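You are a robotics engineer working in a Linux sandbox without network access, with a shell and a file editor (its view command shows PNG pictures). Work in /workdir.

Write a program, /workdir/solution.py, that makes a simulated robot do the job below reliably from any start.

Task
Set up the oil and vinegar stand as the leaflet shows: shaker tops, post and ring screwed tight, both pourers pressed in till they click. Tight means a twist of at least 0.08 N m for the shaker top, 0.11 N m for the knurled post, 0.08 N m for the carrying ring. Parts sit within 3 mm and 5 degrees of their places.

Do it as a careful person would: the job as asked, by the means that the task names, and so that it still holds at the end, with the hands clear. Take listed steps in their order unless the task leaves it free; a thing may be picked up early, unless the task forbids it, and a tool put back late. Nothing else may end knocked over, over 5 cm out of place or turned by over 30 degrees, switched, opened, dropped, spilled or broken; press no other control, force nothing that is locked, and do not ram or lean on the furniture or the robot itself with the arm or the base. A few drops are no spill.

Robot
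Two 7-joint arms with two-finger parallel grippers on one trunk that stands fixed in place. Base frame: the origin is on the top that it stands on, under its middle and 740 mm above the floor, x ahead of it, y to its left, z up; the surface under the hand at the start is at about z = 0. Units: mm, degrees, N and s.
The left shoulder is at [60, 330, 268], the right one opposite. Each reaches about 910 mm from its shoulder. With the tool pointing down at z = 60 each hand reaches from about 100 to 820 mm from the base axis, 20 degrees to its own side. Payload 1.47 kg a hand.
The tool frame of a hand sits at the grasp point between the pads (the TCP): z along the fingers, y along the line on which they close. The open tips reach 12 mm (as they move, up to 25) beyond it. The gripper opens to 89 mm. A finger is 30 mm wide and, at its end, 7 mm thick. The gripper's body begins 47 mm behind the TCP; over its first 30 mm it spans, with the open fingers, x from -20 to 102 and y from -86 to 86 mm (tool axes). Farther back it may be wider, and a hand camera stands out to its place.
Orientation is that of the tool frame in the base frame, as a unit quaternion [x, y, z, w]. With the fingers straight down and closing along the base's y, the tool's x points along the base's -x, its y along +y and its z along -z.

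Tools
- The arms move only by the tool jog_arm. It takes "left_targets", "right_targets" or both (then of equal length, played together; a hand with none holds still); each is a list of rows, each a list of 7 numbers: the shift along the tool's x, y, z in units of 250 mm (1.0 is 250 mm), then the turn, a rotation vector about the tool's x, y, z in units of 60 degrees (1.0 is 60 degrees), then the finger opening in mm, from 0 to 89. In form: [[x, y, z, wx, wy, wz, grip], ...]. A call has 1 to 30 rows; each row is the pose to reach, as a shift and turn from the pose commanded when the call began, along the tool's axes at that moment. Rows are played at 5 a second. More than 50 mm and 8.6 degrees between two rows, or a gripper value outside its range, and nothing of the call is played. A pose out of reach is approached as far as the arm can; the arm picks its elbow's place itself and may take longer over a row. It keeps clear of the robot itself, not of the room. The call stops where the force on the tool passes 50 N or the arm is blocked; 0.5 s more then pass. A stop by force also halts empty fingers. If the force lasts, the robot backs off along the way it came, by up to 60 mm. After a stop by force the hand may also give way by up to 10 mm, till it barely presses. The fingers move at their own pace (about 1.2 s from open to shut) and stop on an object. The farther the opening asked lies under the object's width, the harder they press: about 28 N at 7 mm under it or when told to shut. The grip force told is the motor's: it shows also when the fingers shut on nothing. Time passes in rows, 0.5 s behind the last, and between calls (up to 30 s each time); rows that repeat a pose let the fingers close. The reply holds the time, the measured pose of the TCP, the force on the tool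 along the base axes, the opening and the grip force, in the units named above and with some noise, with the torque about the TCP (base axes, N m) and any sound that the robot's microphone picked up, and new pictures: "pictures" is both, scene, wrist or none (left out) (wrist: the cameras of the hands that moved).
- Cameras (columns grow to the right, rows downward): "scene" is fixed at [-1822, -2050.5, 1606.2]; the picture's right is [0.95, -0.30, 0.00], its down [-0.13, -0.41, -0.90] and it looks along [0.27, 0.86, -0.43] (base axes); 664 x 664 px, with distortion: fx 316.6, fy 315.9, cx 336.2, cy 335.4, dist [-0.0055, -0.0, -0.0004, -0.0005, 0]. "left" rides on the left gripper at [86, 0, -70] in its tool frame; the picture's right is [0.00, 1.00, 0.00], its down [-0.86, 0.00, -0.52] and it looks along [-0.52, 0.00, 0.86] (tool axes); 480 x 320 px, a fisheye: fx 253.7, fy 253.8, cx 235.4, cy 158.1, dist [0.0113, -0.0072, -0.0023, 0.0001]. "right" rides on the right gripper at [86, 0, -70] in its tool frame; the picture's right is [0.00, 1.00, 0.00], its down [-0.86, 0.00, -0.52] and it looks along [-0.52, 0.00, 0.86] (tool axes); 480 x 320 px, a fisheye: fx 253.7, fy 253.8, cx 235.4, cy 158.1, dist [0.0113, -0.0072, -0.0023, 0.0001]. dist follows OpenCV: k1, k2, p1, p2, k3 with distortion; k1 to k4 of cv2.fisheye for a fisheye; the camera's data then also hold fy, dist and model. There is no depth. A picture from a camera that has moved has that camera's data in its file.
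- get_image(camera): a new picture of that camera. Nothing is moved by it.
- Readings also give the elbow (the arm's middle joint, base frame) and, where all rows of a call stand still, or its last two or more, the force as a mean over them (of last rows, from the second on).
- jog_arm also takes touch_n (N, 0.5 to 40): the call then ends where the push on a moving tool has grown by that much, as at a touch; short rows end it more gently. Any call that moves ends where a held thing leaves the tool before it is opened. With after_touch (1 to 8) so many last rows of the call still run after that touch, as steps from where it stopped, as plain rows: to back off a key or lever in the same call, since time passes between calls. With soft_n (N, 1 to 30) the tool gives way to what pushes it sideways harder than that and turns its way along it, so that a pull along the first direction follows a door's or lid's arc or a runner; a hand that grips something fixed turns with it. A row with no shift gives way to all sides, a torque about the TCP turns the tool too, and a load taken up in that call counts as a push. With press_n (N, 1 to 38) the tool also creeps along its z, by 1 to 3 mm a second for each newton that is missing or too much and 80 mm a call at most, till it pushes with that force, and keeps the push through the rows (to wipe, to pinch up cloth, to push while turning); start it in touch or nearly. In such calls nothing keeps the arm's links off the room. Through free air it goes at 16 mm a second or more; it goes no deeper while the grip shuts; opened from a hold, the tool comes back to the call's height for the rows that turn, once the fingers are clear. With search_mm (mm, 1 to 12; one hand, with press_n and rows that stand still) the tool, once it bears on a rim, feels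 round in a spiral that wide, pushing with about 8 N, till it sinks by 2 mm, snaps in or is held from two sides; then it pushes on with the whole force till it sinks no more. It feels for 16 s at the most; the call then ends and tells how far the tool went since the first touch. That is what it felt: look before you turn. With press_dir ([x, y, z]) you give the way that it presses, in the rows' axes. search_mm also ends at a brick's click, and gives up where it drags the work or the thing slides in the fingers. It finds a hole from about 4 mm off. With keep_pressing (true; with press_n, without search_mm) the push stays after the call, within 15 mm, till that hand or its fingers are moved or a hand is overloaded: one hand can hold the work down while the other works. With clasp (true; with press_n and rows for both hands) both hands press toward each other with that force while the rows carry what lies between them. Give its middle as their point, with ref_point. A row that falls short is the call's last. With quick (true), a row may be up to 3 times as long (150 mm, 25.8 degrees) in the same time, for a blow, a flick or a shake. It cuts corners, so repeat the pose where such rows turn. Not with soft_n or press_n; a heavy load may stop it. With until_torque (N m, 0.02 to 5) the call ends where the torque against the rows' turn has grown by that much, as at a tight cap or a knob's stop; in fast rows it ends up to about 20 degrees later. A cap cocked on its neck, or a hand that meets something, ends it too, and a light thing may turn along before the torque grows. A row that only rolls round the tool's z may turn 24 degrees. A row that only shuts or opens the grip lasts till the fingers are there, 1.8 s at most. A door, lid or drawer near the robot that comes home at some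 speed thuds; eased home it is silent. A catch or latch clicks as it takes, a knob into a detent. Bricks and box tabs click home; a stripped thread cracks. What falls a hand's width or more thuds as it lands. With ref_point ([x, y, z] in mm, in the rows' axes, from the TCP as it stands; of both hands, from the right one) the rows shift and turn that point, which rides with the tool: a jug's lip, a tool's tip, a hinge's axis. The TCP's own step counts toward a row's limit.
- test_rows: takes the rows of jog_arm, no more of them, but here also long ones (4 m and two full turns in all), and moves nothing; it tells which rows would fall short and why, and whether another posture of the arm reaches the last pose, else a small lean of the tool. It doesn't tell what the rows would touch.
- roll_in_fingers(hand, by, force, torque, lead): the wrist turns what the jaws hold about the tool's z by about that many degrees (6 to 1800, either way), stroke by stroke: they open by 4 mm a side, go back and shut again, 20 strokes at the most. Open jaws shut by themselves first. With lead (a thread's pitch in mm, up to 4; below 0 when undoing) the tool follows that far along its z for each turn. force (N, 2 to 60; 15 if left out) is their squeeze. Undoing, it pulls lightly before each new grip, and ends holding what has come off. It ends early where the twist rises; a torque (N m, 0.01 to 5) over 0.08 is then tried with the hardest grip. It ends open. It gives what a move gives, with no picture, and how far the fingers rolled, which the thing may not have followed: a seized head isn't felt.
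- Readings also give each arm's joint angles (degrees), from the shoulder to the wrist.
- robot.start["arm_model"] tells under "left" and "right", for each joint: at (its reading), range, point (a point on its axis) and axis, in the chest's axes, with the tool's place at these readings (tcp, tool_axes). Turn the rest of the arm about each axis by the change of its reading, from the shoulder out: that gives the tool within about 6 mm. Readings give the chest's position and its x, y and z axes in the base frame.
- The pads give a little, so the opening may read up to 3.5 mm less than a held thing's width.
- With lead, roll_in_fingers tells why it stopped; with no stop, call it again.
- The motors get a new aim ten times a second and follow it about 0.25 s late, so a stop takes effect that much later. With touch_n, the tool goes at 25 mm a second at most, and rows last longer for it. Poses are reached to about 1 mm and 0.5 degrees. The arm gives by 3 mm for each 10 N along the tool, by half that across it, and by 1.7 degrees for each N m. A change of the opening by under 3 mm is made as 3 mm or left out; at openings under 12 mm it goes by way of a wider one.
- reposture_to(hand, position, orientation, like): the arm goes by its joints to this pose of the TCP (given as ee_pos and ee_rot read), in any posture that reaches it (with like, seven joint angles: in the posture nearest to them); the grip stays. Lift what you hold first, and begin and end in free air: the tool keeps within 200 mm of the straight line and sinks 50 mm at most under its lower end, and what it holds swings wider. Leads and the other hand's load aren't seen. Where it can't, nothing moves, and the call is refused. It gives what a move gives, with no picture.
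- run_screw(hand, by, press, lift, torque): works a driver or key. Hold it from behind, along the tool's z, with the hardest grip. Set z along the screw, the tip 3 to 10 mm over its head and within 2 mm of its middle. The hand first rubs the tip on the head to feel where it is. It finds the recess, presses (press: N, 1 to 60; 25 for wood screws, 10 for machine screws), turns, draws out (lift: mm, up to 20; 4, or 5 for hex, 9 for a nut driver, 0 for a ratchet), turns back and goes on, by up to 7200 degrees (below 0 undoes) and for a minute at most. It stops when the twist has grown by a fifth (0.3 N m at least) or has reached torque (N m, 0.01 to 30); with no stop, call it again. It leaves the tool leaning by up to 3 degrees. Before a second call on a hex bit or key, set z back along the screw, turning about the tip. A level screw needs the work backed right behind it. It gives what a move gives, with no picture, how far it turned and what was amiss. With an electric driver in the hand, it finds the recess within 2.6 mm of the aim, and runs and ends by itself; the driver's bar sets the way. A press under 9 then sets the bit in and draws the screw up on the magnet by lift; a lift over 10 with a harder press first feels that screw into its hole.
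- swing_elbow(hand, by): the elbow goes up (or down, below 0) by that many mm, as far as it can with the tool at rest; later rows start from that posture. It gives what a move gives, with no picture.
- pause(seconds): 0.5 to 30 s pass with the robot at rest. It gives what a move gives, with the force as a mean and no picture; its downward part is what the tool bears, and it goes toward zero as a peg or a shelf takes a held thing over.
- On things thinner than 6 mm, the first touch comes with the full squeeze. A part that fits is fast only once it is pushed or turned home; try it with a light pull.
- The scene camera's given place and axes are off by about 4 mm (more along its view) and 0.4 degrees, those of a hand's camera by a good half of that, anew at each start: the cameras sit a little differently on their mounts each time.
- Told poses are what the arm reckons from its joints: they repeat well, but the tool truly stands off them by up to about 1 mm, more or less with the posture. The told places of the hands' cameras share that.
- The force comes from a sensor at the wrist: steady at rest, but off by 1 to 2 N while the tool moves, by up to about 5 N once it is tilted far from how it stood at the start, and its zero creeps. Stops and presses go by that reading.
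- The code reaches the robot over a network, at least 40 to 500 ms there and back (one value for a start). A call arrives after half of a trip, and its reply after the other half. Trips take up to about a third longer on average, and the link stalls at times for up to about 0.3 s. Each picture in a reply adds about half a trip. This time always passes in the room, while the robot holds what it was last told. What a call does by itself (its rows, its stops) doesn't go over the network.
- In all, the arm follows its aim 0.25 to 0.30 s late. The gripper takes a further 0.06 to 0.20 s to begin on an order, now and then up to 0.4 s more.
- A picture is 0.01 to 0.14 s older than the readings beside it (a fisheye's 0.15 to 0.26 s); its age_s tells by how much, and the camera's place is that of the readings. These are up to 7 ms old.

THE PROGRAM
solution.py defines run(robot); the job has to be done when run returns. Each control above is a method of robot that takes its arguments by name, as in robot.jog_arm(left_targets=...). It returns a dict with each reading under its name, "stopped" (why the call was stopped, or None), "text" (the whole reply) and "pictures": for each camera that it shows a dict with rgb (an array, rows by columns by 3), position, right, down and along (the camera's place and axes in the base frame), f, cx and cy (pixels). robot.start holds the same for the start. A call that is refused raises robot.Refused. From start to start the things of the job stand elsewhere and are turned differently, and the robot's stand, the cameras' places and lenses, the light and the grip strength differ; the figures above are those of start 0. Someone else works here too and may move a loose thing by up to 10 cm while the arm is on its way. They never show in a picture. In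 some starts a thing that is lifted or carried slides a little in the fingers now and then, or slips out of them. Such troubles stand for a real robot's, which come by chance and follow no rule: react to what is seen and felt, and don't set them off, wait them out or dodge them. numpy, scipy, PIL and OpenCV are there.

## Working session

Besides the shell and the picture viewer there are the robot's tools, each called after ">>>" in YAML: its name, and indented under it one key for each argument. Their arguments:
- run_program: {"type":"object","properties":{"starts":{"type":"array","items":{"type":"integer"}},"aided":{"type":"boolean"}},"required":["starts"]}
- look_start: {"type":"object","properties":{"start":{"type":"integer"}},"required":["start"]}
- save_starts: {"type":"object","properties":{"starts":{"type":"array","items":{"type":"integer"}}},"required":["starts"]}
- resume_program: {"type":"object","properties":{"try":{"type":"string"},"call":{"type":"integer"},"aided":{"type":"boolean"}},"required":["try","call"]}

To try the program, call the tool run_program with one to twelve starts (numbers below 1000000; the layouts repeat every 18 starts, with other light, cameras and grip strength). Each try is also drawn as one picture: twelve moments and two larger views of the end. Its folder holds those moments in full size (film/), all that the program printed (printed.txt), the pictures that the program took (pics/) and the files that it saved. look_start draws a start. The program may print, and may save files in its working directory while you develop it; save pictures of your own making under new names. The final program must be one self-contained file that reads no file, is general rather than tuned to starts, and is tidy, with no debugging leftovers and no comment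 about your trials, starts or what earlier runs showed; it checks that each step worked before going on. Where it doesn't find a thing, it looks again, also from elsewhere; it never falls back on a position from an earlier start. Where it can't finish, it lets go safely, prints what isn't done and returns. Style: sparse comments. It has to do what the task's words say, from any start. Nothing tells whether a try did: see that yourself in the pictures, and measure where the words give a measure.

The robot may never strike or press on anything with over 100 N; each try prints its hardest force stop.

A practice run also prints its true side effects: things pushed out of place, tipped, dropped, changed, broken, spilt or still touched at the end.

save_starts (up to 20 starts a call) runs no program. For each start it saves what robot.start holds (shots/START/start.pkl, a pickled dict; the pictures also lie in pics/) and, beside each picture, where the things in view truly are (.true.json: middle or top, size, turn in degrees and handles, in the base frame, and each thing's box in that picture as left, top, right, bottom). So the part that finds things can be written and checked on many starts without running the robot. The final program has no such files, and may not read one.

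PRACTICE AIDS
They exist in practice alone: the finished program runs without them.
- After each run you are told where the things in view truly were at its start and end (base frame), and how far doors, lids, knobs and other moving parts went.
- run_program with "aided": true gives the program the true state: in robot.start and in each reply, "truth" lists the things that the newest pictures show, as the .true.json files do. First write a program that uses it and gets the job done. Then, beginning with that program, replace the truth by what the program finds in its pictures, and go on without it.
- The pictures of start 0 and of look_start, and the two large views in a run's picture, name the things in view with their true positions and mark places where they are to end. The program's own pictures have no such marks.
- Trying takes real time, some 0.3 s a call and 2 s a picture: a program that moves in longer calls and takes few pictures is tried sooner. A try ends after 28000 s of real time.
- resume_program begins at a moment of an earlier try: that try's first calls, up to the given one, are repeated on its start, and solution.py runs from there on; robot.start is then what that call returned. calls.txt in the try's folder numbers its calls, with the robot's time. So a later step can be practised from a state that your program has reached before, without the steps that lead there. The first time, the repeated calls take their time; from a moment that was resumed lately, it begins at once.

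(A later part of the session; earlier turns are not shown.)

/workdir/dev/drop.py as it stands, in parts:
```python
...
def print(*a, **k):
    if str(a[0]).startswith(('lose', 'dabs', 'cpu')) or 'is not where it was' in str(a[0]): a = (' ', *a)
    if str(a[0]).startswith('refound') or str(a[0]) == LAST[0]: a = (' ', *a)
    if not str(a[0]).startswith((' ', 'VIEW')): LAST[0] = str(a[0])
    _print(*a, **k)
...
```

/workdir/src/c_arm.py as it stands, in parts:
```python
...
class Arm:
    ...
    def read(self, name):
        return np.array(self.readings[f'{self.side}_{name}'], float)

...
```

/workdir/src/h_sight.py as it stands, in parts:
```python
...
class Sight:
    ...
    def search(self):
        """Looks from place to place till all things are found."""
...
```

>>> run_program:
  starts: [118,119]
  aided: true

```text
start 118: the program ran to its end; ended at 768 s after 417 calls; force stops 0; side effects: none; picture: runs/092_start118/film.png
truly, at the start (base frame, mm): salt shaker middle [380.0, 238.0, 29.0], turned 57.0 degrees; pepper shaker middle [378.0, 175.0, 29.0], turned -9.0 degrees; oil bottle middle [182.0, 106.0, 58.0], turned -152.0 degrees; vinegar bottle middle [455.0, -25.0, 58.0], turned -63.0 degrees; shaker top middle [183.0, -311.0, 9.0], turned -91.0 degrees; shaker top middle [386.0, -230.0, 9.0], turned 155.0 degrees; knurled post middle [290.0, -259.0, 75.0], turned -86.0 degrees; carrying ring middle [160.0, -128.0, 7.0], turned -135.0 degrees; pourer middle [491.0, -430.0, 11.0], turned 135.0 degrees; pourer middle [438.0, -123.0, 11.0], turned -177.0 degrees; leaflet middle [620.0, -136.0, 133.0], turned -93.0 degrees; fittings block middle [294.0, -319.0, 10.0], turned -86.0 degrees; marble plinth middle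 [305.0, -50.0, 20.0], turned -90.0 degrees; water glass middle [695.0, -570.0, 45.0], turned -65.0 degrees
truly, at the end (base frame, mm): salt shaker middle [270.0, -5.0, 49.0], turned 0.0 degrees; pepper shaker middle [269.0, -95.0, 49.0], turned -91.0 degrees; oil bottle middle [336.0, 7.0, 78.0], turned -125.0 degrees; vinegar bottle middle [336.0, -108.0, 78.0], turned 175.0 degrees; shaker top middle [269.0, -95.0, 77.0], turned 78.0 degrees; shaker top middle [270.0, -5.0, 77.0], turned 23.0 degrees; knurled post middle [317.0, -50.0, 90.0], turned -55.0 degrees; carrying ring middle [317.0, -50.0, 179.0], turned -87.0 degrees; pourer middle [336.0, -108.0, 151.0], turned -62.0 degrees; pourer middle [336.0, 7.0, 151.0], turned 28.0 degrees
53 The stand is set up.
53 cpu 44.874751169999996

start 119: the program ran to its end; ended at 722 s after 453 calls; force stops 0; side effects: none; picture: runs/092_start119/film.png
truly, at the start (base frame, mm): salt shaker middle [127.0, 136.0, 29.0], turned 157.0 degrees; pepper shaker middle [72.0, 63.0, 29.0], turned -20.0 degrees; oil bottle middle [79.0, -131.0, 58.0], turned 11.0 degrees; vinegar bottle middle [159.0, 243.0, 58.0], turned 97.0 degrees; shaker top middle [523.0, -286.0, 9.0], turned 39.0 degrees; shaker top middle [282.0, -245.0, 9.0], turned -124.0 degrees; knurled post middle [403.0, -113.0, 75.0], turned -45.0 degrees; carrying ring middle [182.0, -162.0, 7.0], turned 18.0 degrees; pourer middle [393.0, -319.0, 11.0], turned -139.0 degrees; pourer middle [317.0, 66.0, 11.0], turned -91.0 degrees; leaflet middle [541.0, 104.0, 133.0], turned -43.0 degrees; fittings block middle [446.0, -155.0, 10.0], turned -45.0 degrees; marble plinth middle [251.0, -32.0, 20.0], turned -45.0 degrees
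truly, at the end (base frame, mm): salt shaker middle [194.0, -25.0, 49.0], turned 134.0 degrees; pepper shaker middle [258.0, -89.0, 49.0], turned -46.0 degrees; oil bottle middle [232.0, 30.0, 78.0], turned 66.0 degrees; vinegar bottle middle [313.0, -51.0, 78.0], turned 114.0 degrees; shaker top middle [258.0, -89.0, 77.0], turned -133.0 degrees; shaker top middle [194.0, -25.0, 77.0], turned 9.0 degrees; knurled post middle [260.0, -23.0, 90.0], turned -18.0 degrees; carrying ring middle [260.0, -23.0, 179.0], turned 133.0 degrees; pourer middle [313.0, -51.0, 151.0], turned -15.0 degrees; pourer middle [232.0, 30.0, 151.0], turned 75.0 degrees
9 lose pepper shaker in look [71.7 62.4 28.9] truth [40.0, 116.0, 29.0] -19.0 0 err [ 31.7 -53.6  -0.1]
13 dabs pepper shaker 3
29 reposture_to was refused: it found no way there; nothing moved
29 reposture_to was refused: it found no way there; nothing moved
29 reposture_to was refused: it found no way there; nothing moved
29 reposture_to was refused: it found no way there; nothing moved
29 reposture_to was refused: it found no way there; nothing moved
32 reposture_to was refused: it found no way there; nothing moved
53 The stand is set up.
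53 cpu 47.514356694
```

```bash
cd /workdir && grep -n -B16 "snap" runs/092_start118/log.txt | tail -17 | sed 's/q \[[^]]*\]//' | cut -c1-130; echo; grep -A22 "^VIEW 29" runs/092_start119/log.txt | grep -v "was refused" | cut -c1-150; grep "REFUSED" runs/092_start119/log.txt | tail -2;  echo; grep -h "snap" runs/*/log.txt | wc -l; python - <<'E'
import glob,re,numpy as np
R=[]
for f in sorted(glob.glob('/workdir/runs/*/log.txt')):
    L=open(f).read().split('\n')
    for i,l in enumerate(L):
        if 'snap' in l and ' w ' in l:
            g=lambda l:(float(re.search(r' w ([\d.]+)',l)[1]),[float(x) for x in re.search(r'F \[([^]]*)',l)[1].split()])
            j=i
            while 'touch_n' not in L[j] and j>0: j-=1
            try: R.append((f.split('/')[3],i-j,g(L[j])[0],g(L[i-1])[0],g(L[i])[0],*np.subtract(g(L[i-1])[1],g(L[j])[1]).round(1)))
            except Exception: pass
A=np.array([r[1:] for r in R if int(r[0][:3])>=36]); np.set_printoptions(precision=1,suppress=True); print(len(A)); print(np.percentile(A,[0,5,50,95,100],axis=0))
E
```

```text
478-    fit plinth 0.79 moved [ 0.9 -1.3 -0.3] [0.  0.  0.2] truth [305.0, -50.0, 20.0] -90.0 0 err [ 0.6 -0.1 71.2]
479-    fit pourer 0.88 moved [ 0.4 -0.4  0. ] [0. 0. 0.] truth [335.0, -109.0, 152.0] -60.0 0 err [ 1.1  0.4 -0.3]
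480-  727 r jog1  [ 336.5 -108.6  223.2]  w 13.3 F [-0.4  0.3 -0.3] Tz 0.00  
481-  730 r jog9 {'touch_n': 7} [ 336.3 -108.7  178.3]  w 13.3 F [-0.3 -0.1 -0.2] Tz 0.01  
482-  731 r jog1  [ 336.6 -108.4  174.6]  w 13.3 F [0.  0.1 1. ] Tz 0.00  
483-  732 r jog1  [ 336.7 -108.2  174.3]  w 13.3 F [-0.8 -0.1  3.6] Tz 0.01  
484-  733 r jog1  [ 336.5 -108.3  174.2]  w 13.6 F [0.1 0.2 5. ] Tz 0.00  
485-  734 r jog1  [ 337.2 -107.4  174.4]  w 13.6 F [-1.5 -1.3  9.3] Tz 0.00  
486-  735 r jog1  [ 337.2 -107.3  174.3]  w 14.0 F [-1.9 -1.1 10.5] Tz 0.00  
487-  736 r jog1  [ 337.3 -107.6  174.2]  w 14.0 F [-2.1 -0.4 12.5] Tz 0.00  
488-  738 r jog1  [ 337.2 -107.2  174.1]  w 14.3 F [-1.4 -1.5 15.7] Tz 0.00  
489-  739 r jog1  [ 337.2 -106.7  171.9]  w 23.4 F [-2.1  1.5 12. ] Tz 0.00  
490-  741 r jog1  [ 337.6 -106.7  172.4]  w 18.9 F [-1.7 -0.7 17.9] Tz 0.01  
491-  742 r jog1  [ 337.8 -106.4  172.5]  w 18.9 F [-2.9 -1.3 21.5] Tz 0.01  
492-  743 r jog1  [ 337.7 -106.2  172.4]  w 18.9 F [-2.1 -2.  22.5] Tz 0.01  
493-  744 r jog1  [ 337.8 -106.4  172.2]  w 18.9 F [-2.3 -1.5 24.2] Tz 0.01  
494:  746 r jog1  [ 337.7 -106.2  172.3]  w 16.8 F [-2.7 -3.5 28. ] Tz 0.01  {'heard': 'snap'}

VIEW 29 check_seated right cpu 23
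    fit plinth 0.83 moved [ 0.4 -0.3 -0.3] [0.  0.  0.3] truth [251.0, -32.0, 20.0] -45.0 0 err [ 0.5  0.2 59.5]
    fit knurled post 0.79 moved [-0.1 -0.3  0.2] [-0.   0.5  0. ] truth [260.0, -23.0, 90.0] -12.0 0 err [ 0.5 -0.6 -0.3]
screwed knurled post 1074.9937958294865
  345 l jog1  [418.4 267.  487.2] q [ 10 -14   0  88   0 106   0] w 66.8 F [-0.4 -0.1 -0.1] Tz 0.01  
  347 r rep  [ 412.1 -162.1  306.6] q [ 19 -17   5 122   2  76 -69] w 32.0 F [ 0.3  0.4 -0.6] Tz 0.00  
  349 r rep  [ 445.7 -377.1  400.8] q [-10 -16   2 105   1  91 -35] w 32.0 F [ 0.3  0.8 -1.2] Tz 0.00  
  351 r rep  [ 339.8 -563.4  486.8] q [-38 -14  -1  88   0 106   0] w 32.0 F [ 0.1  0.6 -0.7] Tz 0.00  
  353 l rep  [417.8  -6.3 302.2] q [41  6  2 97  0 82  2] w 66.8 F [-0.2 -0.2 -0.1] Tz 0.01  
  REFUSED reposture_to [41.  6.  2. 97.  0. 82.  2.] [ 76.  25.   0. 106.   1.  56.   3.] [ 184. -176.   87.]
  357 l jog1  [418.3  -5.5 302.9] q [41  6  2 97  0 81  2] w 66.8 F [-0.3 -0.1  0.1] Tz 0.00  
  REFUSED reposture_to [41.  6.  2. 97.  0. 81.  2.] [ 76.  25.   0. 106.   1.  56.   3.] [ 184. -176.   87.]
  362 l jog1  [418.3  -5.5 302.9] q [41  6  2 97  0 81  2] w 66.8 F [-0.4 -0.1  0. ] Tz 0.00  
  REFUSED reposture_to [41.  6.  2. 97.  0. 81.  2.] [ 76.  25.   0. 106.   1.  56.   3.] [ 184. -176.   87.]
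  366 l jog1  [418.3  -5.5 302.9] q [41  6  2 97  0 81  2] w 66.8 F [-0.4 -0.1  0. ] Tz 0.00  
  REFUSED reposture_to [41.  6.  2. 97.  0. 81.  2.] [ 76.  25.   0. 106.   1.  56.   3.] [ 184. -176.   87.]
  370 l jog1  [418.3  -5.5 302.9] q [41  6  2 97  0 81  2] w 66.8 F [-0.4 -0.1  0. ] Tz 0.00  
  REFUSED reposture_to [41.  6.  2. 97.  0. 81.  2.] [ 76.  25.   0. 106.   1.  56.   3.] [ 184. -176.   87.]
  REFUSED reposture_to [41.  6.  2. 97.  0. 81.  2.] [ 76.  25.   0. 106.   1.  56.   3.] [ 184. -176.   87.]
  REFUSED reposture_to [ 40. -29.   1. 175.   7.  41.  22.] [ 11. -31.   1. 156.  47.  84. -98.] [ 227. -115.  224.]

200
151
[[ 5.  12.2  9.5  7.5 -3.9 -3.9  8.7]
 [ 6.  12.4 12.8  9.2 -2.8 -2.8 10.8]
 [ 9.  13.2 13.9 13.7 -1.7 -1.1 16.4]
 [11.5 13.3 14.5 22.6 -0.6  2.5 23.9]
 [14.  13.6 24.3 26.4  1.1  3.9 26.8]]
```

```bash
cd /workdir && ls && ls dev | head -100 && cat dev/build.sh && wc -l src/*.py && cat /tmp/sub.py
```

```text
__pycache__
dev
pics
runs
shots
solution.py
src
start0
aid.py
aid_detect.py
allpics.py
armshow.py
base.py
bias.py
build.sh
c84.py
cal.py
cam.py
cap.py
cases.py
colours.py
crop.py
det.py
detplot.py
dims.py
dims2.py
dims3.py
drag.py
drop.py
e1.py
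evalfit.py
ex.py
feas.py
feas2.py
final.py
fing.py
first.py
grid.py
inhand.py
joint.py
kin.py
last.sh
load.py
log.sh
lost.py
margins.py
mat.py
mc.py
mc2.py
mk.sh
mkresume.py
mont.py
recal.py
recases.py
refind.py
refinds.py
replay.py
resid.py
restudy.py
resume.py
setup.py
show.py
slide.py
slide2.py
slides.py
solution_v12.py
solution_v13.py
solution_v15.py
solution_v16.py
solution_v17.py
src_v14
story.sh
studyshow.py
survey.py
t1.py
t2.py
t3.py
t4.py
t5.py
t6.py
t7.py
t8.py
tops.py
truthpose.py
way.py
why.py
world.py
x_leaf.py
x_ring.py
x_ring2.py
x_top.py
#!/bin/bash
cd /workdir; cat src/*.py > solution.py; for f in "$@"; do cat dev/$f.py >> solution.py; done; python -m py_compile solution.py && wc -l solution.py
   88 src/a_geom.py
  221 src/b_shapes.py
  188 src/c_arm.py
  159 src/d_view.py
  118 src/e_parts.py
  287 src/f_cell.py
  183 src/g_find.py
  266 src/h_sight.py
  393 src/j_job.py
 1903 total
def sub(f, a, b, n=1):
    f = '/workdir/' + f
    s = open(f).read(); assert s.count(a) >= 1, (f, a); assert n == 0 or s.count(a) == 1, ('many', f, a); open(f, 'w').write(s.replace(a, b))
```

```bash
cd /workdir && dev/build.sh && diff solution.py dev/solution_v17.py && echo same; cat src/j_job.py
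```

```text
1903 solution.py
same
# ---------------------------------------------------------------- the job

TIGHT, RUN_IN, PUTS, PATIENCE = .2, 24, 3, 3600
# Places to try round a seat: along the camera's line of sight, where the picture tells least, and across it.
DABS = sorted(((u, v, 0) for u in np.arange(-4.5, 5, 1.5) for v in np.arange(-3, 4, 1.5) if u * u + 2 * v * v < 21),
              key=lambda dab: dab[0] ** 2 + 2 * dab[1] ** 2)


class Job:
    def __init__(self, robot):
        self.cell = Cell(robot)
        self.sight = Sight(self.cell)
        plinth = self.plinth = Thing('plinth', PLINTH)
        shakers = [Shaker('salt shaker', plinth, at(*SQUARE_SEATS[0], 20)),
                   Shaker('pepper shaker', plinth, at(*SQUARE_SEATS[1], 20), BLACK)]
        bottles = [Bottle('oil bottle', plinth, at(*ROUND_SEATS[0], 20), GREEN),
                   Bottle('vinegar bottle', plinth, at(*ROUND_SEATS[1], 20), RED)]
        post = Post('knurled post', plinth, at(*STUD, 20))
        self.parts = [*shakers, *(Top('shaker top', shaker, at(z=48)) for shaker in shakers),
                      post, Ring('carrying ring', post, at(z=130)),
                      *bottles, *(Pourer('pourer', bottle, at(z=100)) for bottle in bottles)]
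        self.cell.things = [plinth, Leaflet('leaflet', Leaflet.solids), Block('block', Block.solids),
                            *sorted(self.parts, key=lambda part: -np.prod(part.high - part.low))]
        self.stops, self.puts = None, 0

    def seats(self, part):
        pose = part.base.pose @ part.seat @ at(z=part.travel)
        pose[:3, :3] = self.plinth.pose[:3, :3]
        return pose @ rot_z(part.spins)

    def is_seated(self, part):
        off, slack = inv(self.seats(part)[0]) @ part.pose, 2 if part.home or part.turned > 200 else 1
        return (length(off[:2, 3]) < 2.8 * slack and -part.travel - 6 < off[2, 3] < 2.8 * slack
                and angle_between(off[:3, 2], UP) < 4 * slack)

    def check_stand(self, view):
        plinth = self.plinth
        if plinth.pose is None:
            raise Trouble('the stand was moved')
        plinth.pose = at(z=-plinth.pose[2, 3]) @ plinth.pose
        if self.sight.refit(plinth, view, [3, 3, .3, 0, 0, 2]) < SEEN:
            raise self.sight.lose(plinth)

    def plan_grasp(self, part):
        """A grasp on the part or its loose twin, and the places to set it down at if that grasp cannot fit it."""
        cell, seats = self.cell, self.seats(part)
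        for detour in False, True:
            for twin in (each for each in self.parts if each.name == part.name and each.host is None):
                part.trade_places(twin)
                plan, stops = cell.plan_detour(part, seats) if detour else (cell.plan_pick(part, seats), None)
                if plan:
                    return plan, stops
                part.trade_places(twin)
        try:
            self.drag_out(part)
        finally:
            self.sight.lose(part)
        raise Trouble(f'no way to take hold of the {part.name} where it lay')

    def drag_out(self, part):
        (cost, arm, pose, joints, *_), shift = self.cell.plan_drag(part)
        if np.isinf(cost):
            return
        part.handled = True
        arm.set_grip(0)
        self.cell.take_turn(arm, joints)
        if any(arm.straight(each, step=4, touch_n=4)['stopped'] for each in (pose, at(z=-15) @ pose)):
            arm.straight(shift @ arm.aim, step=2, press_n=4, press_dir=(-arm.aim[2, :3]).tolist())
        arm.straight(arm.aim @ at(z=-HOVER), step=10)

    def pick(self, part, plan):
        cell, sight, arm, hold = self.cell, self.sight, plan.arm, plan.hold
        held, before = inv(part.pose) @ plan.pose, part.middle
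        arm.set_grip(plan.opening)
        cell.take_turn(arm, plan.joints)
        view = sight.look(arm)
        if len(cell.found()) < len(cell.things):
            return
        for thing in cell.things:
            if thing is not part and thing.host is None and thing.distance(before) < 80:
                sight.refit(thing, view, [2, 2, 0, 0, 0, 2])
        if isinstance(part, Top) and (part.handled or part.pose[2, 2] < .9) and sight.turn_over(part, view):
            return
        upright, cornered = abs(part.pose[2, 2]) > .9, isinstance(part, Shaker)
        restarts = frame(before) @ rot_z([0, 30, -30] if upright and cornered else [0]) @ frame(-before)
        if not sight.refit(part, view, [4, 4, 0, 0, 0, 6 * (cornered or not upright)], restarts=restarts) > SEEN:
            raise sight.lose(part)
        pose = part.pose @ held
        if length(part.middle - before) > 12 or length(turn_of(inv(plan.pose) @ pose)) > 15:
            return
        if np.isinf(cell.rate(arm, pose[None], pose[None] @ at(z=-HOVER), plan.opening)[1][0]):
            return
        part.handled = True
        arm.straight(pose @ at(z=-HOVER + 15))
        if arm.straight(pose, step=5, touch_n=7)['stopped']:
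            raise sight.lose(part)
        arm.set_grip(0)
        if abs(arm.width - hold.width) > 3.5:
            raise sight.lose(part)
        part.taken, part.turned, part.home = part.pose, 0, False
        arm.take_on(part, hold, inv(held))
        arm.straight(at(z=RISE) @ arm.aim, step=5)

    def hand_over(self, giver):
        """Passes a shaker top that was taken by its rim to the other hand, which so gets it by the crown."""
        cell, top, taker = self.cell, giver.load, self.cell.other(giver)
        yaw = np.degrees(np.arctan2(giver.grasp[0, 1], giver.grasp[0, 0]))
        crosswise = at(z=8 + tip_reach(giver.width)) @ pointing_down([yaw - 90, yaw + 90])
        offering, facing, held = cell.plan_meeting(giver, crosswise)
        taker.set_grip(60)
        cell.take_turn(giver, offering)
        cell.travel(taker, facing)
        try:
            taker.straight(top.pose @ held @ at(z=-25))
            if not taker.straight(top.pose @ held, step=4, touch_n=5)['stopped']:
                taker.set_grip(0)
            if abs(taker.width - giver.held_width) > 3.5:
                raise Trouble('the shaker top did not change hands')
            giver.load, top.taken, self.puts = None, at(), 0
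            taker.take_on(top, top.holds[0], inv(held))
        finally:
            free = cell.other(top.host)
            free.set_grip(60)
            free.straight(free.aim @ at(z=-AWAY))

    def bring_over(self, arm, seats):
        """Brings the part in the hand over one of the seats. Returns that seat's number and a picture from there."""
        part = arm.load
        part.local = arm.grasp
        plan = self.cell.plan_place(arm, part, seats, inv(part.local), arm.hold)
        if np.isinf(plan.cost):
            self.puts = PUTS
            raise Trouble(f'the {part.name} cannot be put down with this grasp')
        chosen = length((seats - plan.pose @ part.local).reshape(-1, 16)).argmin()
        self.cell.take_turn(arm, plan.joints)
        view = self.sight.look(arm)
        pads, sideways = arm.pose @ at(z=tip_reach(arm.width) - arm.hold.depth), np.cross(arm.pose[:3, 1], UP)
        slides = [frame(aside * sideways - down * UP) for aside in (-8, 0, 8) for down in (3, 11)]
        support = self.sight.refit(part, view, [1.6 - abs(arm.pose[2, 2]), .3, 2, .3, 3, .5], pads, slides, [5, .3, 5, .3, 6, .5])
        if support < SEEN - .1 and self.puts <= PUTS:
            self.puts = PUTS
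            raise Trouble(f'the {part.name} does not sit in the hand as meant')
        return chosen, view

    def lower(self, arm, seat, entry, beyond=8):
        """Lowers the part till it touches, slowly from the height entry above the seat on.
        Returns how high it stands then, if it has not slid down in the fingers."""
        target = seat @ inv(arm.load.local)
        if length((arm.aim - target)[:2, 3]) > .1:
            arm.straight(at(z=entry + 12) @ target, step=10)
        if not arm.straight(at(z=entry + 5) @ target, step=4, touch_n=7)['stopped']:
            lag = (arm.aim - arm.pose)[:3, 3] * [1, 1, 0]
            if not arm.straight(at(*lag - beyond * UP) @ target, step=1.5, touch_n=5)['stopped']:
                raise Trouble(f'the {arm.load.name} met no seat')
        return (arm.pose @ arm.grasp - seat)[2, 3]

    def dab_in(self, arm, seat, eye):
        """Dabs the part down round its seat till one dab proves clearly lower than the rim, then round that one."""
        overlap, toward = arm.load.overlap, seat[:3, 3] - eye
        shifts = at(*(rot_z(np.degrees(np.arctan2(toward[1], toward[0])))[:3, :3] @ np.transpose(DABS)))
        slid = max(0, (arm.pose @ arm.grasp - arm.load.pose)[2, 3])
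        spots, tried, heights, entered = list(shifts @ seat), [], [], False
        while spots:
            tried.append(spots.pop(0))
            heights.append(self.lower(arm, tried[-1], overlap))
            if not entered and min(heights) < np.clip(max(heights), overlap, overlap + slid + 2) - .45 * overlap:
                entered, spots = True, list(shifts[:9] @ tried[np.argmin(heights)])
            if entered and heights[-1] < min(heights) + 1:
                return
            arm.straight(at(z=overlap + 3) @ arm.aim, step=10)
        raise Trouble(f'the {arm.load.name} does not go in')

    def let_go(self, arm, host, pose):
        part, arm.load = arm.load, None
        part.host = host
        part.pose = pose
        arm.set_grip(arm.held_width + 10)
        arm.straight(arm.aim @ at(z=-HOVER))

    def put(self, arm):
        part, base = arm.load, arm.load.base
        chosen, view = self.bring_over(arm, self.seats(part))
        self.check_stand(view)
        if base is not self.plinth and not self.sight.refit(base, view, [.7, .7, 0, 0, 0, 1.5], restarts=()) > SEEN:
            raise Trouble(f'the {base.name} is not seen in its place') if self.puts < PUTS else self.sight.lose(base)
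        seat = self.seats(part)[chosen]
        self.dab_in(arm, seat, view.eye)
        if (part.pose - seat)[2, 3] > 2.3:
            arm.jog(arm.aim[None], hold=4, press_n=9, press_dir=(-arm.aim[2, :3]).tolist())
        self.let_go(arm, base, seat)
        self.check_seated(arm, part)

    def check_seated(self, arm, part):
        view, meant = self.sight.look(arm), part.local
        self.check_stand(view)
        if self.sight.refit(part, view, [.7, .7, 2, 1, 1, 2], part.pose, restarts=()) < SEEN or not self.is_seated(part):
            raise self.sight.lose(part)
        part.local = meant

    def reach_down(self, part, opening):
        """Brings a hand just above the seated part. Returns the arm, the grip pose, its roll and all the free rolls."""
        hold, ring = part.finish, isinstance(part, Ring)
        from_above = hold.spot @ pointing_down(0) @ at(z=hold.depth - tip_reach(hold.width))
        arm, rolls, joints = self.cell.plan_strokes(part.pose @ from_above, opening, 180 if ring else 48)
        first = np.abs(rolls - 180 * round(rolls.mean() / 180)).argmin() if ring else 0 if part.turns else len(rolls) // 2
        arm.set_grip(opening)
        self.cell.take_turn(arm, joints[first])
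        view, place = self.sight.look(arm), part.local[:3, 3]
        self.check_stand(view)
        if self.sight.refit(part, view, [1.2, 1.2, 0, 0, 0, 3 * ring], restarts=()) < SEEN:
            raise self.sight.lose(part)
        grip = part.pose @ from_above
        part.local[:3, 3] = place
        arm.straight(grip @ rot_z(rolls[first]) @ at(z=-45))
        if arm.straight(grip @ rot_z(rolls[first]), step=5, touch_n=7)['stopped']:
            raise Trouble(f'the hand met something at the {part.name}')
        return arm, grip, rolls[first], rolls

    def press(self, part):
        """Presses on the collar with the finger tips, astride the spout, till it clicks."""
        arm = self.reach_down(part, part.finish.width)[0]
        start, zero, arm.heard = arm.aim, arm.read('wrist_force'), ''
        for depth in np.arange(4, 40, 1.5):
            arm.straight(start @ at(z=depth))
            force = arm.read('wrist_force') - zero
            if 'snap' in arm.heard or force[2] > 41:
                break
            start = at(*.15 * force[:2]) @ start
        if 'snap' in arm.heard:
            part.local, part.home = part.local @ at(z=-part.travel), True
        arm.straight(start @ at(z=-HOVER), step=10)
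        self.check_seated(arm, part)
        if not part.home:
            raise Trouble('the pourer does not click')

    def screw(self, part):
        ring, width, total = isinstance(part, Ring), part.finish.width, 360 * part.turns
        opening, before = 56 if ring else width + 12, part.turned
        arm, grip, roll, rolls = self.reach_down(part, opening)
        if ring and not part.turned:
            roll = self.square_up(arm, part, grip, roll, rolls)
        for _ in range(30):
            zero, idle = arm.read('wrist_force'), arm.read('wrist_torque')[2]
            arm.set_grip(0)
            if abs(arm.width - width) > 3.5:
                raise self.sight.lose(part)
            grip = at(*.1 * (arm.read('wrist_force') - zero)[:2]) @ grip
            span = rolls[-1] - roll
            fast = np.clip(total - 60 - part.turned, 0, span)
            angles = np.r_[np.linspace(0, fast, int(fast / 22) + 2), np.linspace(fast, span, int((span - fast) / 4) + 2)]
            angles = np.unique(angles)[1:]
            sunk = (np.minimum(part.turned + angles, total) - min(part.turned, total)) * part.travel / total
            reply = arm.follow(grip @ rot_z(roll + angles) @ at(z=sunk), until_torque=TIGHT)
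            tight = reply['stopped'] or arm.read('wrist_torque')[2] - idle > .8 * TIGHT
            done = (turn_of(inv(grip @ rot_z(roll)) @ arm.pose)[2] + 10) % 360 - 10
            sunk = np.interp(done, angles, sunk)
            part.turned += done
            part.local = part.local @ rot_z(-done) @ at(z=-sunk)
            grip = grip @ at(z=sunk)
            arm.set_grip(opening)
            if tight or part.turned > total + 400:
                break
            roll = arm.roll(grip, roll + done, rolls[0] + (roll + done - rolls[0]) % 180 * ring)
        # A stop that comes too soon counts only if a new grip meets it again.
        part.home = bool(tight) and (part.turned > total - 100 or before > max(total / 2, part.turned - 30))
        arm.straight(arm.aim @ at(z=-HOVER))
        if not tight:
            raise self.sight.lose(part)
        self.check_seated(arm, part)
        if not part.home:
            raise Trouble(f'the {part.name} is not yet tight')

    def square_up(self, arm, ring, grip, roll, rolls):
        """The ring ends a little past whole turns from where its thread takes, and the thread takes anew only after a
        forward turn. So the ring is eased up and turned forward into line with the stand. Returns the hand's roll."""
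        in_line = roll + (turn_of(inv(self.plinth.pose) @ ring.pose)[2] - 3) % 180 + np.array([-180, 0, 180])
        in_line = in_line[(in_line >= rolls[0] + RUN_IN) & (in_line < rolls[-1])]
        if not len(in_line):
            return roll
        goal, raised = in_line[np.abs(in_line - roll).argmin()], grip @ at(z=-3.4)
        arm.set_grip(0)
        # A thread that has taken is freed only under the pull; turning it back otherwise would loosen the post.
        for back in range(0, 12, 2):
            arm.straight(raised @ rot_z(roll - back), step=.35)
            if (arm.aim - arm.pose)[2, 3] < 2:
                arm.roll(raised, arm.roll(raised, roll - back, goal - RUN_IN), goal)
                break
        else:
            goal = roll
        arm.straight(grip @ rot_z(goal) @ at(z=.4), step=.7)
        ring.local = ring.local @ rot_z(roll - goal)
        return goal

    def set_down(self, arm):
        part, stop = arm.load, self.stops[self.bring_over(arm, self.stops)[0]]
        if self.puts <= PUTS:
            part.local = arm.grasp
        self.lower(arm, stop, 0, 25)
        self.let_go(arm, None, stop)
        if self.puts > PUTS:
            self.sight.lose(part)

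    def advance(self, part):
        """Does the next thing that the part needs."""
        cell = self.cell
        self.sight.search()
        if isinstance(part.host, Arm):
            self.puts += 1
            if self.puts > PUTS:
                self.stops = cell.resting_places(part.host)
            if self.stops is not None:
                self.set_down(part.host)
            elif part.host.hold is Top.by_rim:
                self.hand_over(part.host)
            else:
                self.put(part.host)
        elif part.host is None and self.is_seated(part):
            part.ride_on(part.base)
            part.local[:3] = (part.seat @ at(z=part.travel * (not part.turned)) @ rot_z(turn_of(part.local)[2]))[:3]
        elif part.host is None:
            (plan, self.stops), self.puts = self.plan_grasp(part), 0
            self.pick(part, plan)
        elif not part.done:
            self.screw(part) if part.turns else self.press(part)

    def inspect(self):
        """Looks over the finished stand; a part that two pictures miss is given up. Tells whether all is there."""
        sight, misses = self.sight, dict.fromkeys(self.parts, 0)
        sight.search()
        sight.prior, sight.seen = around(self.plinth.middle, 90), 0 * sight.seen
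        for _ in range(4):
            view = sight.look_round()
            self.check_stand(view)
            for part in list(misses):
                support = sight.refit(part, view, [.3, .3, .3, 0, 0, 0], restarts=())
                misses[part] += support < SEEN - .1
                if support >= SEEN - .1:
                    del misses[part]
            if not misses:
                return True
        if max(misses.values()) > 1:
            raise sight.lose(max(misses, key=misses.get))
        return False

    def back_off(self, arm):
        arm.call('pause', seconds=1)
        if arm.lost_load():
            self.sight.lose(arm.load)
            arm.load = None
        if arm.load is None and arm.read('finger_force') > 5:
            arm.set_grip(arm.width + 12)
        if self.cell.gaps(arm, arm.joints[None], arm.width, arm.load_balls())[0] < 15 or arm.pose[2, 3] < 150:
            arm.straight(at(z=RISE) @ arm.aim if arm.load else arm.aim @ at(z=-40))

    def fold_arms(self):
        for arm in self.cell.arms:
            arm.straight(at(z=max(0, 340 - arm.aim[2, 3])) @ arm.aim, step=40)
        self.cell.floor = 265
        for arm in self.cell.arms:
            self.cell.travel(arm, FOLDED)
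            self.sight.study(self.sight.look(arm))

    def attempt(self, action, *arguments):
        try:
            return action(*arguments)
        except Trouble as trouble:
            print(trouble)
            self.cell.doubt += 2
            for arm in self.cell.arms if action != self.back_off else ():
                self.attempt(self.back_off, arm)

    def run(self):
        cell, tries = self.cell, Counter()
        self.attempt(self.fold_arms)
        while cell.readings['clock'] < PATIENCE:
            part = next((part for part in [arm.load for arm in cell.arms] + self.parts if part and not part.done), None)
            cell.doubt *= part in tries
            tries[part] += 1
            if tries[part] > (40 if part else 3) or not part and self.attempt(self.inspect):
                break
            if part:
                self.attempt(self.advance, part)
        for arm in cell.arms:
            if arm.load:
                self.stops, self.puts, cell.floor = cell.resting_places(arm), PUTS + 1, 0
                any(self.attempt(self.set_down, arm) for _ in range(4) if arm.load)
            self.attempt(cell.travel, arm, arm.parked)
        undone = [part.name for part in self.parts if not part.done]
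        print('Not done: ' + ', '.join(undone) if undone else 'The stand is set up.')


def run(robot):
    Job(robot).run()
```

```bash
cd /workdir && cat src/c_arm.py src/e_parts.py
```

```text
# ---------------------------------------------------------------- arms

FOLDED = np.array([0, -45, 0, 125, 0, 100, 0.])


class Arm:
    """One arm's kinematics, with the third joint kept still (at zero the elbow is up), and its jog commands."""

    def __init__(self, robot, side, readings):
        self.robot, self.side, self.readings = robot, side, readings
        model = readings['arm_model'][side]
        chest = at(*readings['chest position'])
        chest[:3, :3] = np.transpose(readings['chest axes'])
        self.zero = np.array(model['at'])
        self.limits = np.array(model['range']) + [4, -4]
        self.limits[5, 0] = 12
        self.points = apply(chest, np.array(model['point']))
        self.axes = unit(np.array(model['axis']) @ chest[:3, :3].T)
        self.cross = np.cross(np.eye(3), self.axes[:, None])
        tool = at(*model['tcp'])
        tool[:3, :3] = np.transpose(model['tool_axes'])
        self.tool = chest @ tool
        self.base = self.points[0] * [1, 1, 0]
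        self.outward = np.sign(self.forward(FOLDED[None])[2][0, 3, 1] * self.base[1])
        self.aim, self.grip = self.pose, min(self.width, OPEN)
        self.load = self.hold = self.held_width = self.grasp = None
        self.heard = ''
        self.parked, self.failed = FOLDED, np.zeros((0, 7))

    def read(self, name):
        return np.array(self.readings[f'{self.side}_{name}'], float)

    @property
    def pose(self):
        return frame(self.read('ee_pos'), Rotation.from_quat(self.read('ee_rot')).as_rotvec(degrees=True))

    @property
    def joints(self):
        return self.read('joint angles')

    @property
    def width(self):
        return float(self.read('width'))

    def forward(self, q):
        """Tool poses, joint points and joint axes for rows of joint angles."""
        a = np.radians(q - self.zero)[:, :, None, None]
        turns = np.eye(3) + np.sin(a) * self.cross + (1 - np.cos(a)) * (self.cross @ self.cross)
        T = np.tile(np.eye(4), (len(q), 1, 1))
        points, axes = np.empty((2, len(q), 7, 3))
        R, t = T[:, :3, :3], T[:, :3, 3]
        for i in range(7):
            points[:, i], axes[:, i] = R @ self.points[i] + t, R @ self.axes[i]
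            R[:] = R @ turns[:, i]
            t[:] = points[:, i] - R @ self.points[i]
        return T @ self.tool, points, axes

    def facing(self, points):
        d = points - self.base
        return np.degrees(np.arctan2(d[..., 1], d[..., 0])) * np.sign(self.axes[0, 2])

    def solve(self, poses, seed=None):
        """Joint angles for the poses, and which of the poses are within reach."""
        poses = poses.reshape(-1, 4, 4)
        q = np.zeros((len(poses), 7)) + ([0, 0, 0, 105, 0, 75, 0] if seed is None else seed)
        if seed is None:
            q[:, 0] = self.facing(poses[:, :3, 3] - 250 * poses[:, :3, 2])
            T, _, axes = self.forward(q)
            D = inv(T) @ poses
            roll = np.degrees(np.arctan2(D[:, 1, 0] - D[:, 0, 1], D[:, 0, 0] + D[:, 1, 1]))
            q[:, 6] = roll * np.sign(np.sum(axes[:, 6] * T[:, :3, 2], 1))
        left = np.arange(len(q))
        for _ in range(25):
            if not len(left):
                break
            T, points, axes = self.forward(q[left])
            miss = np.hstack([(poses[left, :3, 3] - T[:, :3, 3]) / 300, np.radians(turn_of(poses[left] @ inv(T)))])
            J = np.concatenate([np.cross(axes, T[:, None, :3, 3] - points) / 300, axes], 2)
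            J[:, 2] = 0
            step = (J @ np.linalg.solve(J.transpose(0, 2, 1) @ J + 2e-3 * np.eye(6), miss[..., None]))[..., 0]
            q[left] += np.degrees(step / np.maximum(1, 2 * np.abs(step).max(1, keepdims=True)))
            left = left[np.abs(miss).max(1) > 5e-4]
        q = (q + 180) % 360 - 180
        ok = self.allows(q)
        ok[left] = False
        return q, ok

    def allows(self, q):
        return ((q > self.limits[:, 0]) & (q < self.limits[:, 1])).all(-1) & (q[..., 3] > 24)

    def shuns(self, q):
        """Whether the postures are close to one that the arm failed to take."""
        return (np.abs(q[:, None] - self.failed)[..., :6].max(-1) < 8).any(1)

    def links(self, q):
        """Tool poses, and balls round the upper arm and the forearm; the last four are housings that stand out sideways."""
        T, points, axes = self.forward(q)
        shoulder, elbow, wrist = points[:, 1], points[:, 3], points[:, 5]
        bend = wrist + axes[:, 4] * np.sum((elbow - wrist) * axes[:, 4], 1, keepdims=True)
        centres = [wrist + (bend - wrist) * k for k in (0, .2, .4, .6, .8, 1)]
        centres += [elbow, points[:, 2], (points[:, 2] + shoulder) / 2, (wrist + T[:, :3, 3] - 247 * T[:, :3, 2]) / 2]
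        out = self.outward * axes
        centres += [elbow + 62 * out[:, 3], centres[4] + 62 * out[:, 3], wrist + 52 * out[:, 5], centres[1] + 52 * out[:, 5]]
        return T, np.stack(centres, 1), np.array([55, 48, 48, 50, 50, 50, 62, 62, 68, 52, 48, 48, 43, 43.])

    def balls(self, q, opening, load=None):
        T, centres, radii = self.links(q)
        hand = hand_balls(opening) if load is None else np.vstack([hand_balls(opening), load])
        return np.hstack([centres, apply(T, hand[:, :3])]), np.r_[radii, hand[:, 3]]

    def load_balls(self):
        if self.load is None:
            return None
        balls = self.load.balls()
        return np.c_[apply(self.load.local, balls[:, :3]), balls[:, 3]]

    def spill_angle(self, q):
        if self.load is None or not self.load.spills:
            return np.zeros(len(q))
        return angle_between((self.forward(q)[0] @ self.load.local)[:, :3, 2], UP)

    def levelled(self, q):
        """Postures near to these in which an open vessel in the hand stands upright."""
        if not self.spill_angle(q).any():
            return q
        poses = self.forward(q)[0]
        poses[:, :3, :3] = (righting((poses @ self.load.local)[:, :3, 2]) @ poses)[:, :3, :3]
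        q, ok = self.solve(poses, q)
        return q[ok]

    def call(self, tool, **options):
        try:
            reply = getattr(self.robot, tool)(**options)
        except self.robot.Refused as refusal:
            raise Trouble(f'{tool} was refused: {refusal}')
        self.readings.update(reply)
        self.heard += str(reply.get('heard', ''))
        return reply

    def take_on(self, part, hold, grasp):
        self.load, self.hold, self.held_width, self.grasp = part, hold, self.width, grasp
        part.host, part.local = self, grasp

    def lost_load(self):
        return self.load is not None and self.width < self.held_width - 4

    def jog(self, poses, hold=0, **options):
        """Plays the poses as rows. Returns the reply; only a stop that the options ask for is no trouble."""
        D = inv(self.aim) @ poses
        rows = np.c_[D[:, :3, 3] / 250, turn_of(D) / 60, np.full(len(D), self.grip)].tolist()
        reply = self.call('jog_arm', pictures='none', **{f'{self.side}_targets': rows + rows[-1:] * hold}, **options)
        short = any('out of reach' in key for key in reply)
        self.aim = self.pose if reply['stopped'] or short or 'press_n' in options else poses[-1]
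        if self.load is None and 'left the tool' in (reply['stopped'] or ''):
            return self.straight(poses[-1], step=10, **options)
        if reply['stopped'] and not ('asked' in reply['stopped'] or 'press_n' in options) or short:
            raise Trouble(reply['stopped'] or 'out of reach')
        return reply

    def follow(self, poses, hold=0, **options):
        for start in range(0, len(poses), 26):
            reply = self.jog(poses[start:start + 26], hold if start + 26 >= len(poses) else 0, **options)
            if reply['stopped']:
                break
        return reply

    def straight(self, pose, step=25, hold=0, **options):
        return self.follow(between(self.aim, pose, step, 5), hold, **options)

    def roll(self, pose, start, end):
        self.follow(pose @ rot_z(np.linspace(start, end, int(abs(end - start) / 22) + 2)[1:]))
        return end

        self.grip = float(np.clip(opening, 0, OPEN))
        return self.jog(self.aim[None])

    def repose(self, q):
        pose = self.forward(q[None])[0][0]
        self.failed = np.vstack([self.failed, q])
        reply = self.call('reposture_to', hand=self.side, position=pose[:3, 3].tolist(), like=q.tolist(),
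                          orientation=Rotation.from_matrix(pose[:3, :3]).as_quat().tolist())
        self.failed = self.failed[:-1]
        self.aim = self.pose if reply['stopped'] else pose
        if reply['stopped'] or self.lost_load():
            raise Trouble(reply['stopped'] or f'the {self.load.name} slipped out')


# ---------------------------------------------------------------- the things of the job

# A part is gripped at spot, where it is width wide, with the finger tips depth beyond that point.
# Pitch 0 is a hand that comes down the spot's z axis; one that comes from the side sits higher by shift.
Hold = namedtuple('Hold', 'spot width depth shift pitches')
FROM_ABOVE = (0, 15, -15, 30, -30, 45, 60, 75, 90, 105)
ANY_WAY = (0, 30, -30, 45, -45, 60, -60, 75, -75, 90, -90, 105, -105, 120, -120, 135, -135, 150, -150, 180)
ASPECTS = unit(RNG.normal(size=(300, 3)))


class Part(Thing):
    """A part with z along its axis and a seat on its base. The first hold serves to fit it, the others only to move
    it, and finish to drive it home. It enters its seat by overlap and then goes home by travel.
    Its guises are the turns about its axis in which it looks different; turned end for end about its waist,
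    it looks most alike."""
    rolls = spins = np.arange(0, 360, 15)
    turns = travel = turned = 0
    spills = perches = home = False
    finish, taken, guises = None, None, [0]

    def __init__(self, name, base, seat, colour=WHITE):
        super().__init__(name, [[*solid[:8], colour if colour == BLACK else solid[8] or colour] for solid in self.solids])
        self.base, self.seat, self.end_for_end = base, seat, at(z=2 * self.waist) @ rot_y(180)

    @property
    def done(self):
        return self.host is self.base and (self.home or not self.finish)

    @cached_property
    def outlines(self):
        """For each of the aspects, points on the edges that show from there, and the edges' directions."""
        alone, outlines = Thing(self.name, self.solids, at()), []
        for eye in alone.middle + 320 * ASPECTS:
            edges = self.edges(eye, 2)
            edges = edges[~alone.hides(edges[:, :3], eye)]
            outlines.append(edges[np.linspace(0, len(edges) - 1, 36, dtype=int), :6])
        return np.array(outlines)

    def trade_places(self, twin):
        self.local, twin.local, self.handled, twin.handled = twin.local, self.local, twin.handled, self.handled


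class Shaker(Part):
    solids = [square(17.05, .9, 45.9), drum(12.2, 45.9, 57), drum(9.6, 56, 57, HOLE)]
    holds = [Hold(at(z=37), 34, 9, 0, FROM_ABOVE), Hold(at(z=25), 34, 9, 0, ANY_WAY)]
    rolls = spins = np.arange(0, 360, 90)
    rests = [at(), at(z=17) @ rot_y(90)]
    overlap, spills, perches, sharpness, waist = 16, True, True, .5, 23.5


class Top(Part):
    solids = [drum(15.9, -.3, 14.4), drum(12, 14.4, 17, UNSEEN), drum(13.8, -.3, .7, HOLE)]
    holds = [Hold(at(z=9), 32.8, 5, 14, FROM_ABOVE), Hold(at(z=8), 32.8, 4.5, 0, ANY_WAY)]
    by_rim = Hold(rot_y(180), 32.8, 6, 0, (0,))
    rests = [at(), at(z=16.5) @ rot_y(91), at(z=17) @ rot_y(180)]
    overlap, turns, travel, sheen, waist, finish = 5, 1.5, 3.5, 5, 8.5, holds[0]

    def spread_skin(self, shares):
        ring = round_about(16, 6.28)
        return np.vstack([r * ring + z * UP for r, z in ((10, 1), (15, 6), (15, 10), (10, 16))]), np.full(64, WHITE)


class Post(Part):
    solids = [drum(9.7, 0, 14.8, BRASS), drum(5.8, 14.8, 106, BRASS), drum(9.8, 106, 128.6, BRASS),
              drum(3.2, 128.6, 139.5, BRASS), drum(4.8, 0, 1, HOLE)]
    holds = [Hold(at(z=118), 20, 9, 0, FROM_ABOVE),
             *(Hold(at(z=z), width, 7, 0, ANY_WAY) for z, width in ((118, 20), (75, 12), (45, 12), (8, 20)))]
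    rests = [at(z=5), at(z=9) @ rot_y(89.4)]
    overlap, turns, travel, sharpness, waist, finish = 7.5, 3, 4, .58, 65, holds[0]


class Ring(Part):
    solids, hoop = [drum(8.7, 0, 13.5, BRASS), drum(5, 13.5, 18, UNSEEN)], (16.8, 3.15, 36)
    holds = [Hold(at(z=36), 40.7, 6, -5, (98, 90, 82, 105)), Hold(at(z=7), 17.6, 7, 0, ANY_WAY),
             Hold(frame([0, 0, 28], [-8, 0, 0]) @ rot_y(90), 57, 6, 0, (90, -90, 75, -75, 105, -105))]
    rolls, guises = np.array([90, 270]), range(0, 180, 15)
    rests = [at(z=10.6) @ rot_y(98) @ rot_z(90)]
    overlap, turns, travel, sharpness, waist, finish = 6, 3, 4, .52, 36, Hold(at(z=36), 6.5, 4, 0, ())


class Bottle(Part):
    solids = [*cones([(22.45, 0), (22.35, 70), (20.8, 81), (16.1, 89), (10.7, 95), (10.8, 116)]), drum(8.6, 115, 116, HOLE)]
    holds = [Hold(at(z=106), 22, 8, 6, FROM_ABOVE), Hold(at(z=55), 45.5, 12, 0, ANY_WAY)]
    rests = [at(), at(z=23) @ rot_y(90)]
    overlap, spills, perches, sharpness, waist = 20, True, True, .4, 50


class Pourer(Part):
    solids = [*cones([(5.9, 0), (8.1, 17.4)], WOOD), drum(10.9, 17.4, 28.5), *cones([(3.8, 28.5), (1.7, 62)])]
    holds = [Hold(at(z=23), 21.6, 8, 11, (90, 82, 98, 75, 105)), Hold(at(z=23), 21.6, 8, 0, ANY_WAY)]
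    rests = [at(z=11) @ rot_y(90)]
    overlap, travel, perches, sharpness, waist = 15, 1, True, .67, 23
    finish = Hold(at(z=28.5), 13, -4, 0, ())


class Leaflet(Thing):
    """A folded sheet that stands like a tent behind the stand; z runs up its front."""
    solids = [slab(-210, 210, 0, 1, 0, 305), slab(-209, 209, 2, 100, 0, 290, UNSEEN), slab(-220, 220, 0, 1, -13, -12, TABLE),
              *(slab(x, x + 1, 0, 1, 5, 45, TABLE) for x in (-221, 220))]
    rests = [frame([0, -95, 0], [-29.5, 0, 0])]
    sharpness, front = .72, 110


class Block(Thing):
    solids, sharpness = [slab(-100, 100, -28, 28, 0, 20, WOOD)], .7


SQUARE_SEATS = [(-45.5, -36.2), (45.5, -36.2)]
ROUND_SEATS = [(-58.2, 30), (58.2, 30)]
STUD = (0, 12)
PLINTH = [slab(-100, 100, -70, 70, 17.8, 18.8), slab(-99, 99, -69, 69, 0, 17, UNSEEN),
          drum(3.5, 19, 31.5, BRASS, *STUD),
          *(square(20.2, 19, 36.2, BRASS, *xy) for xy in SQUARE_SEATS),
          *(drum(26.5, 19, 40.2, BRASS, *xy) for xy in ROUND_SEATS)]
MAST = [drum(52, 0, 45), drum(38, 45, 92), slab(-105, 72, -25, 25, 90, 110),
        *(slab(-60 - z / 4, 42 - z / 4.5, -20, 20, z, z + 130) for z in range(110, 900, 130))]
```

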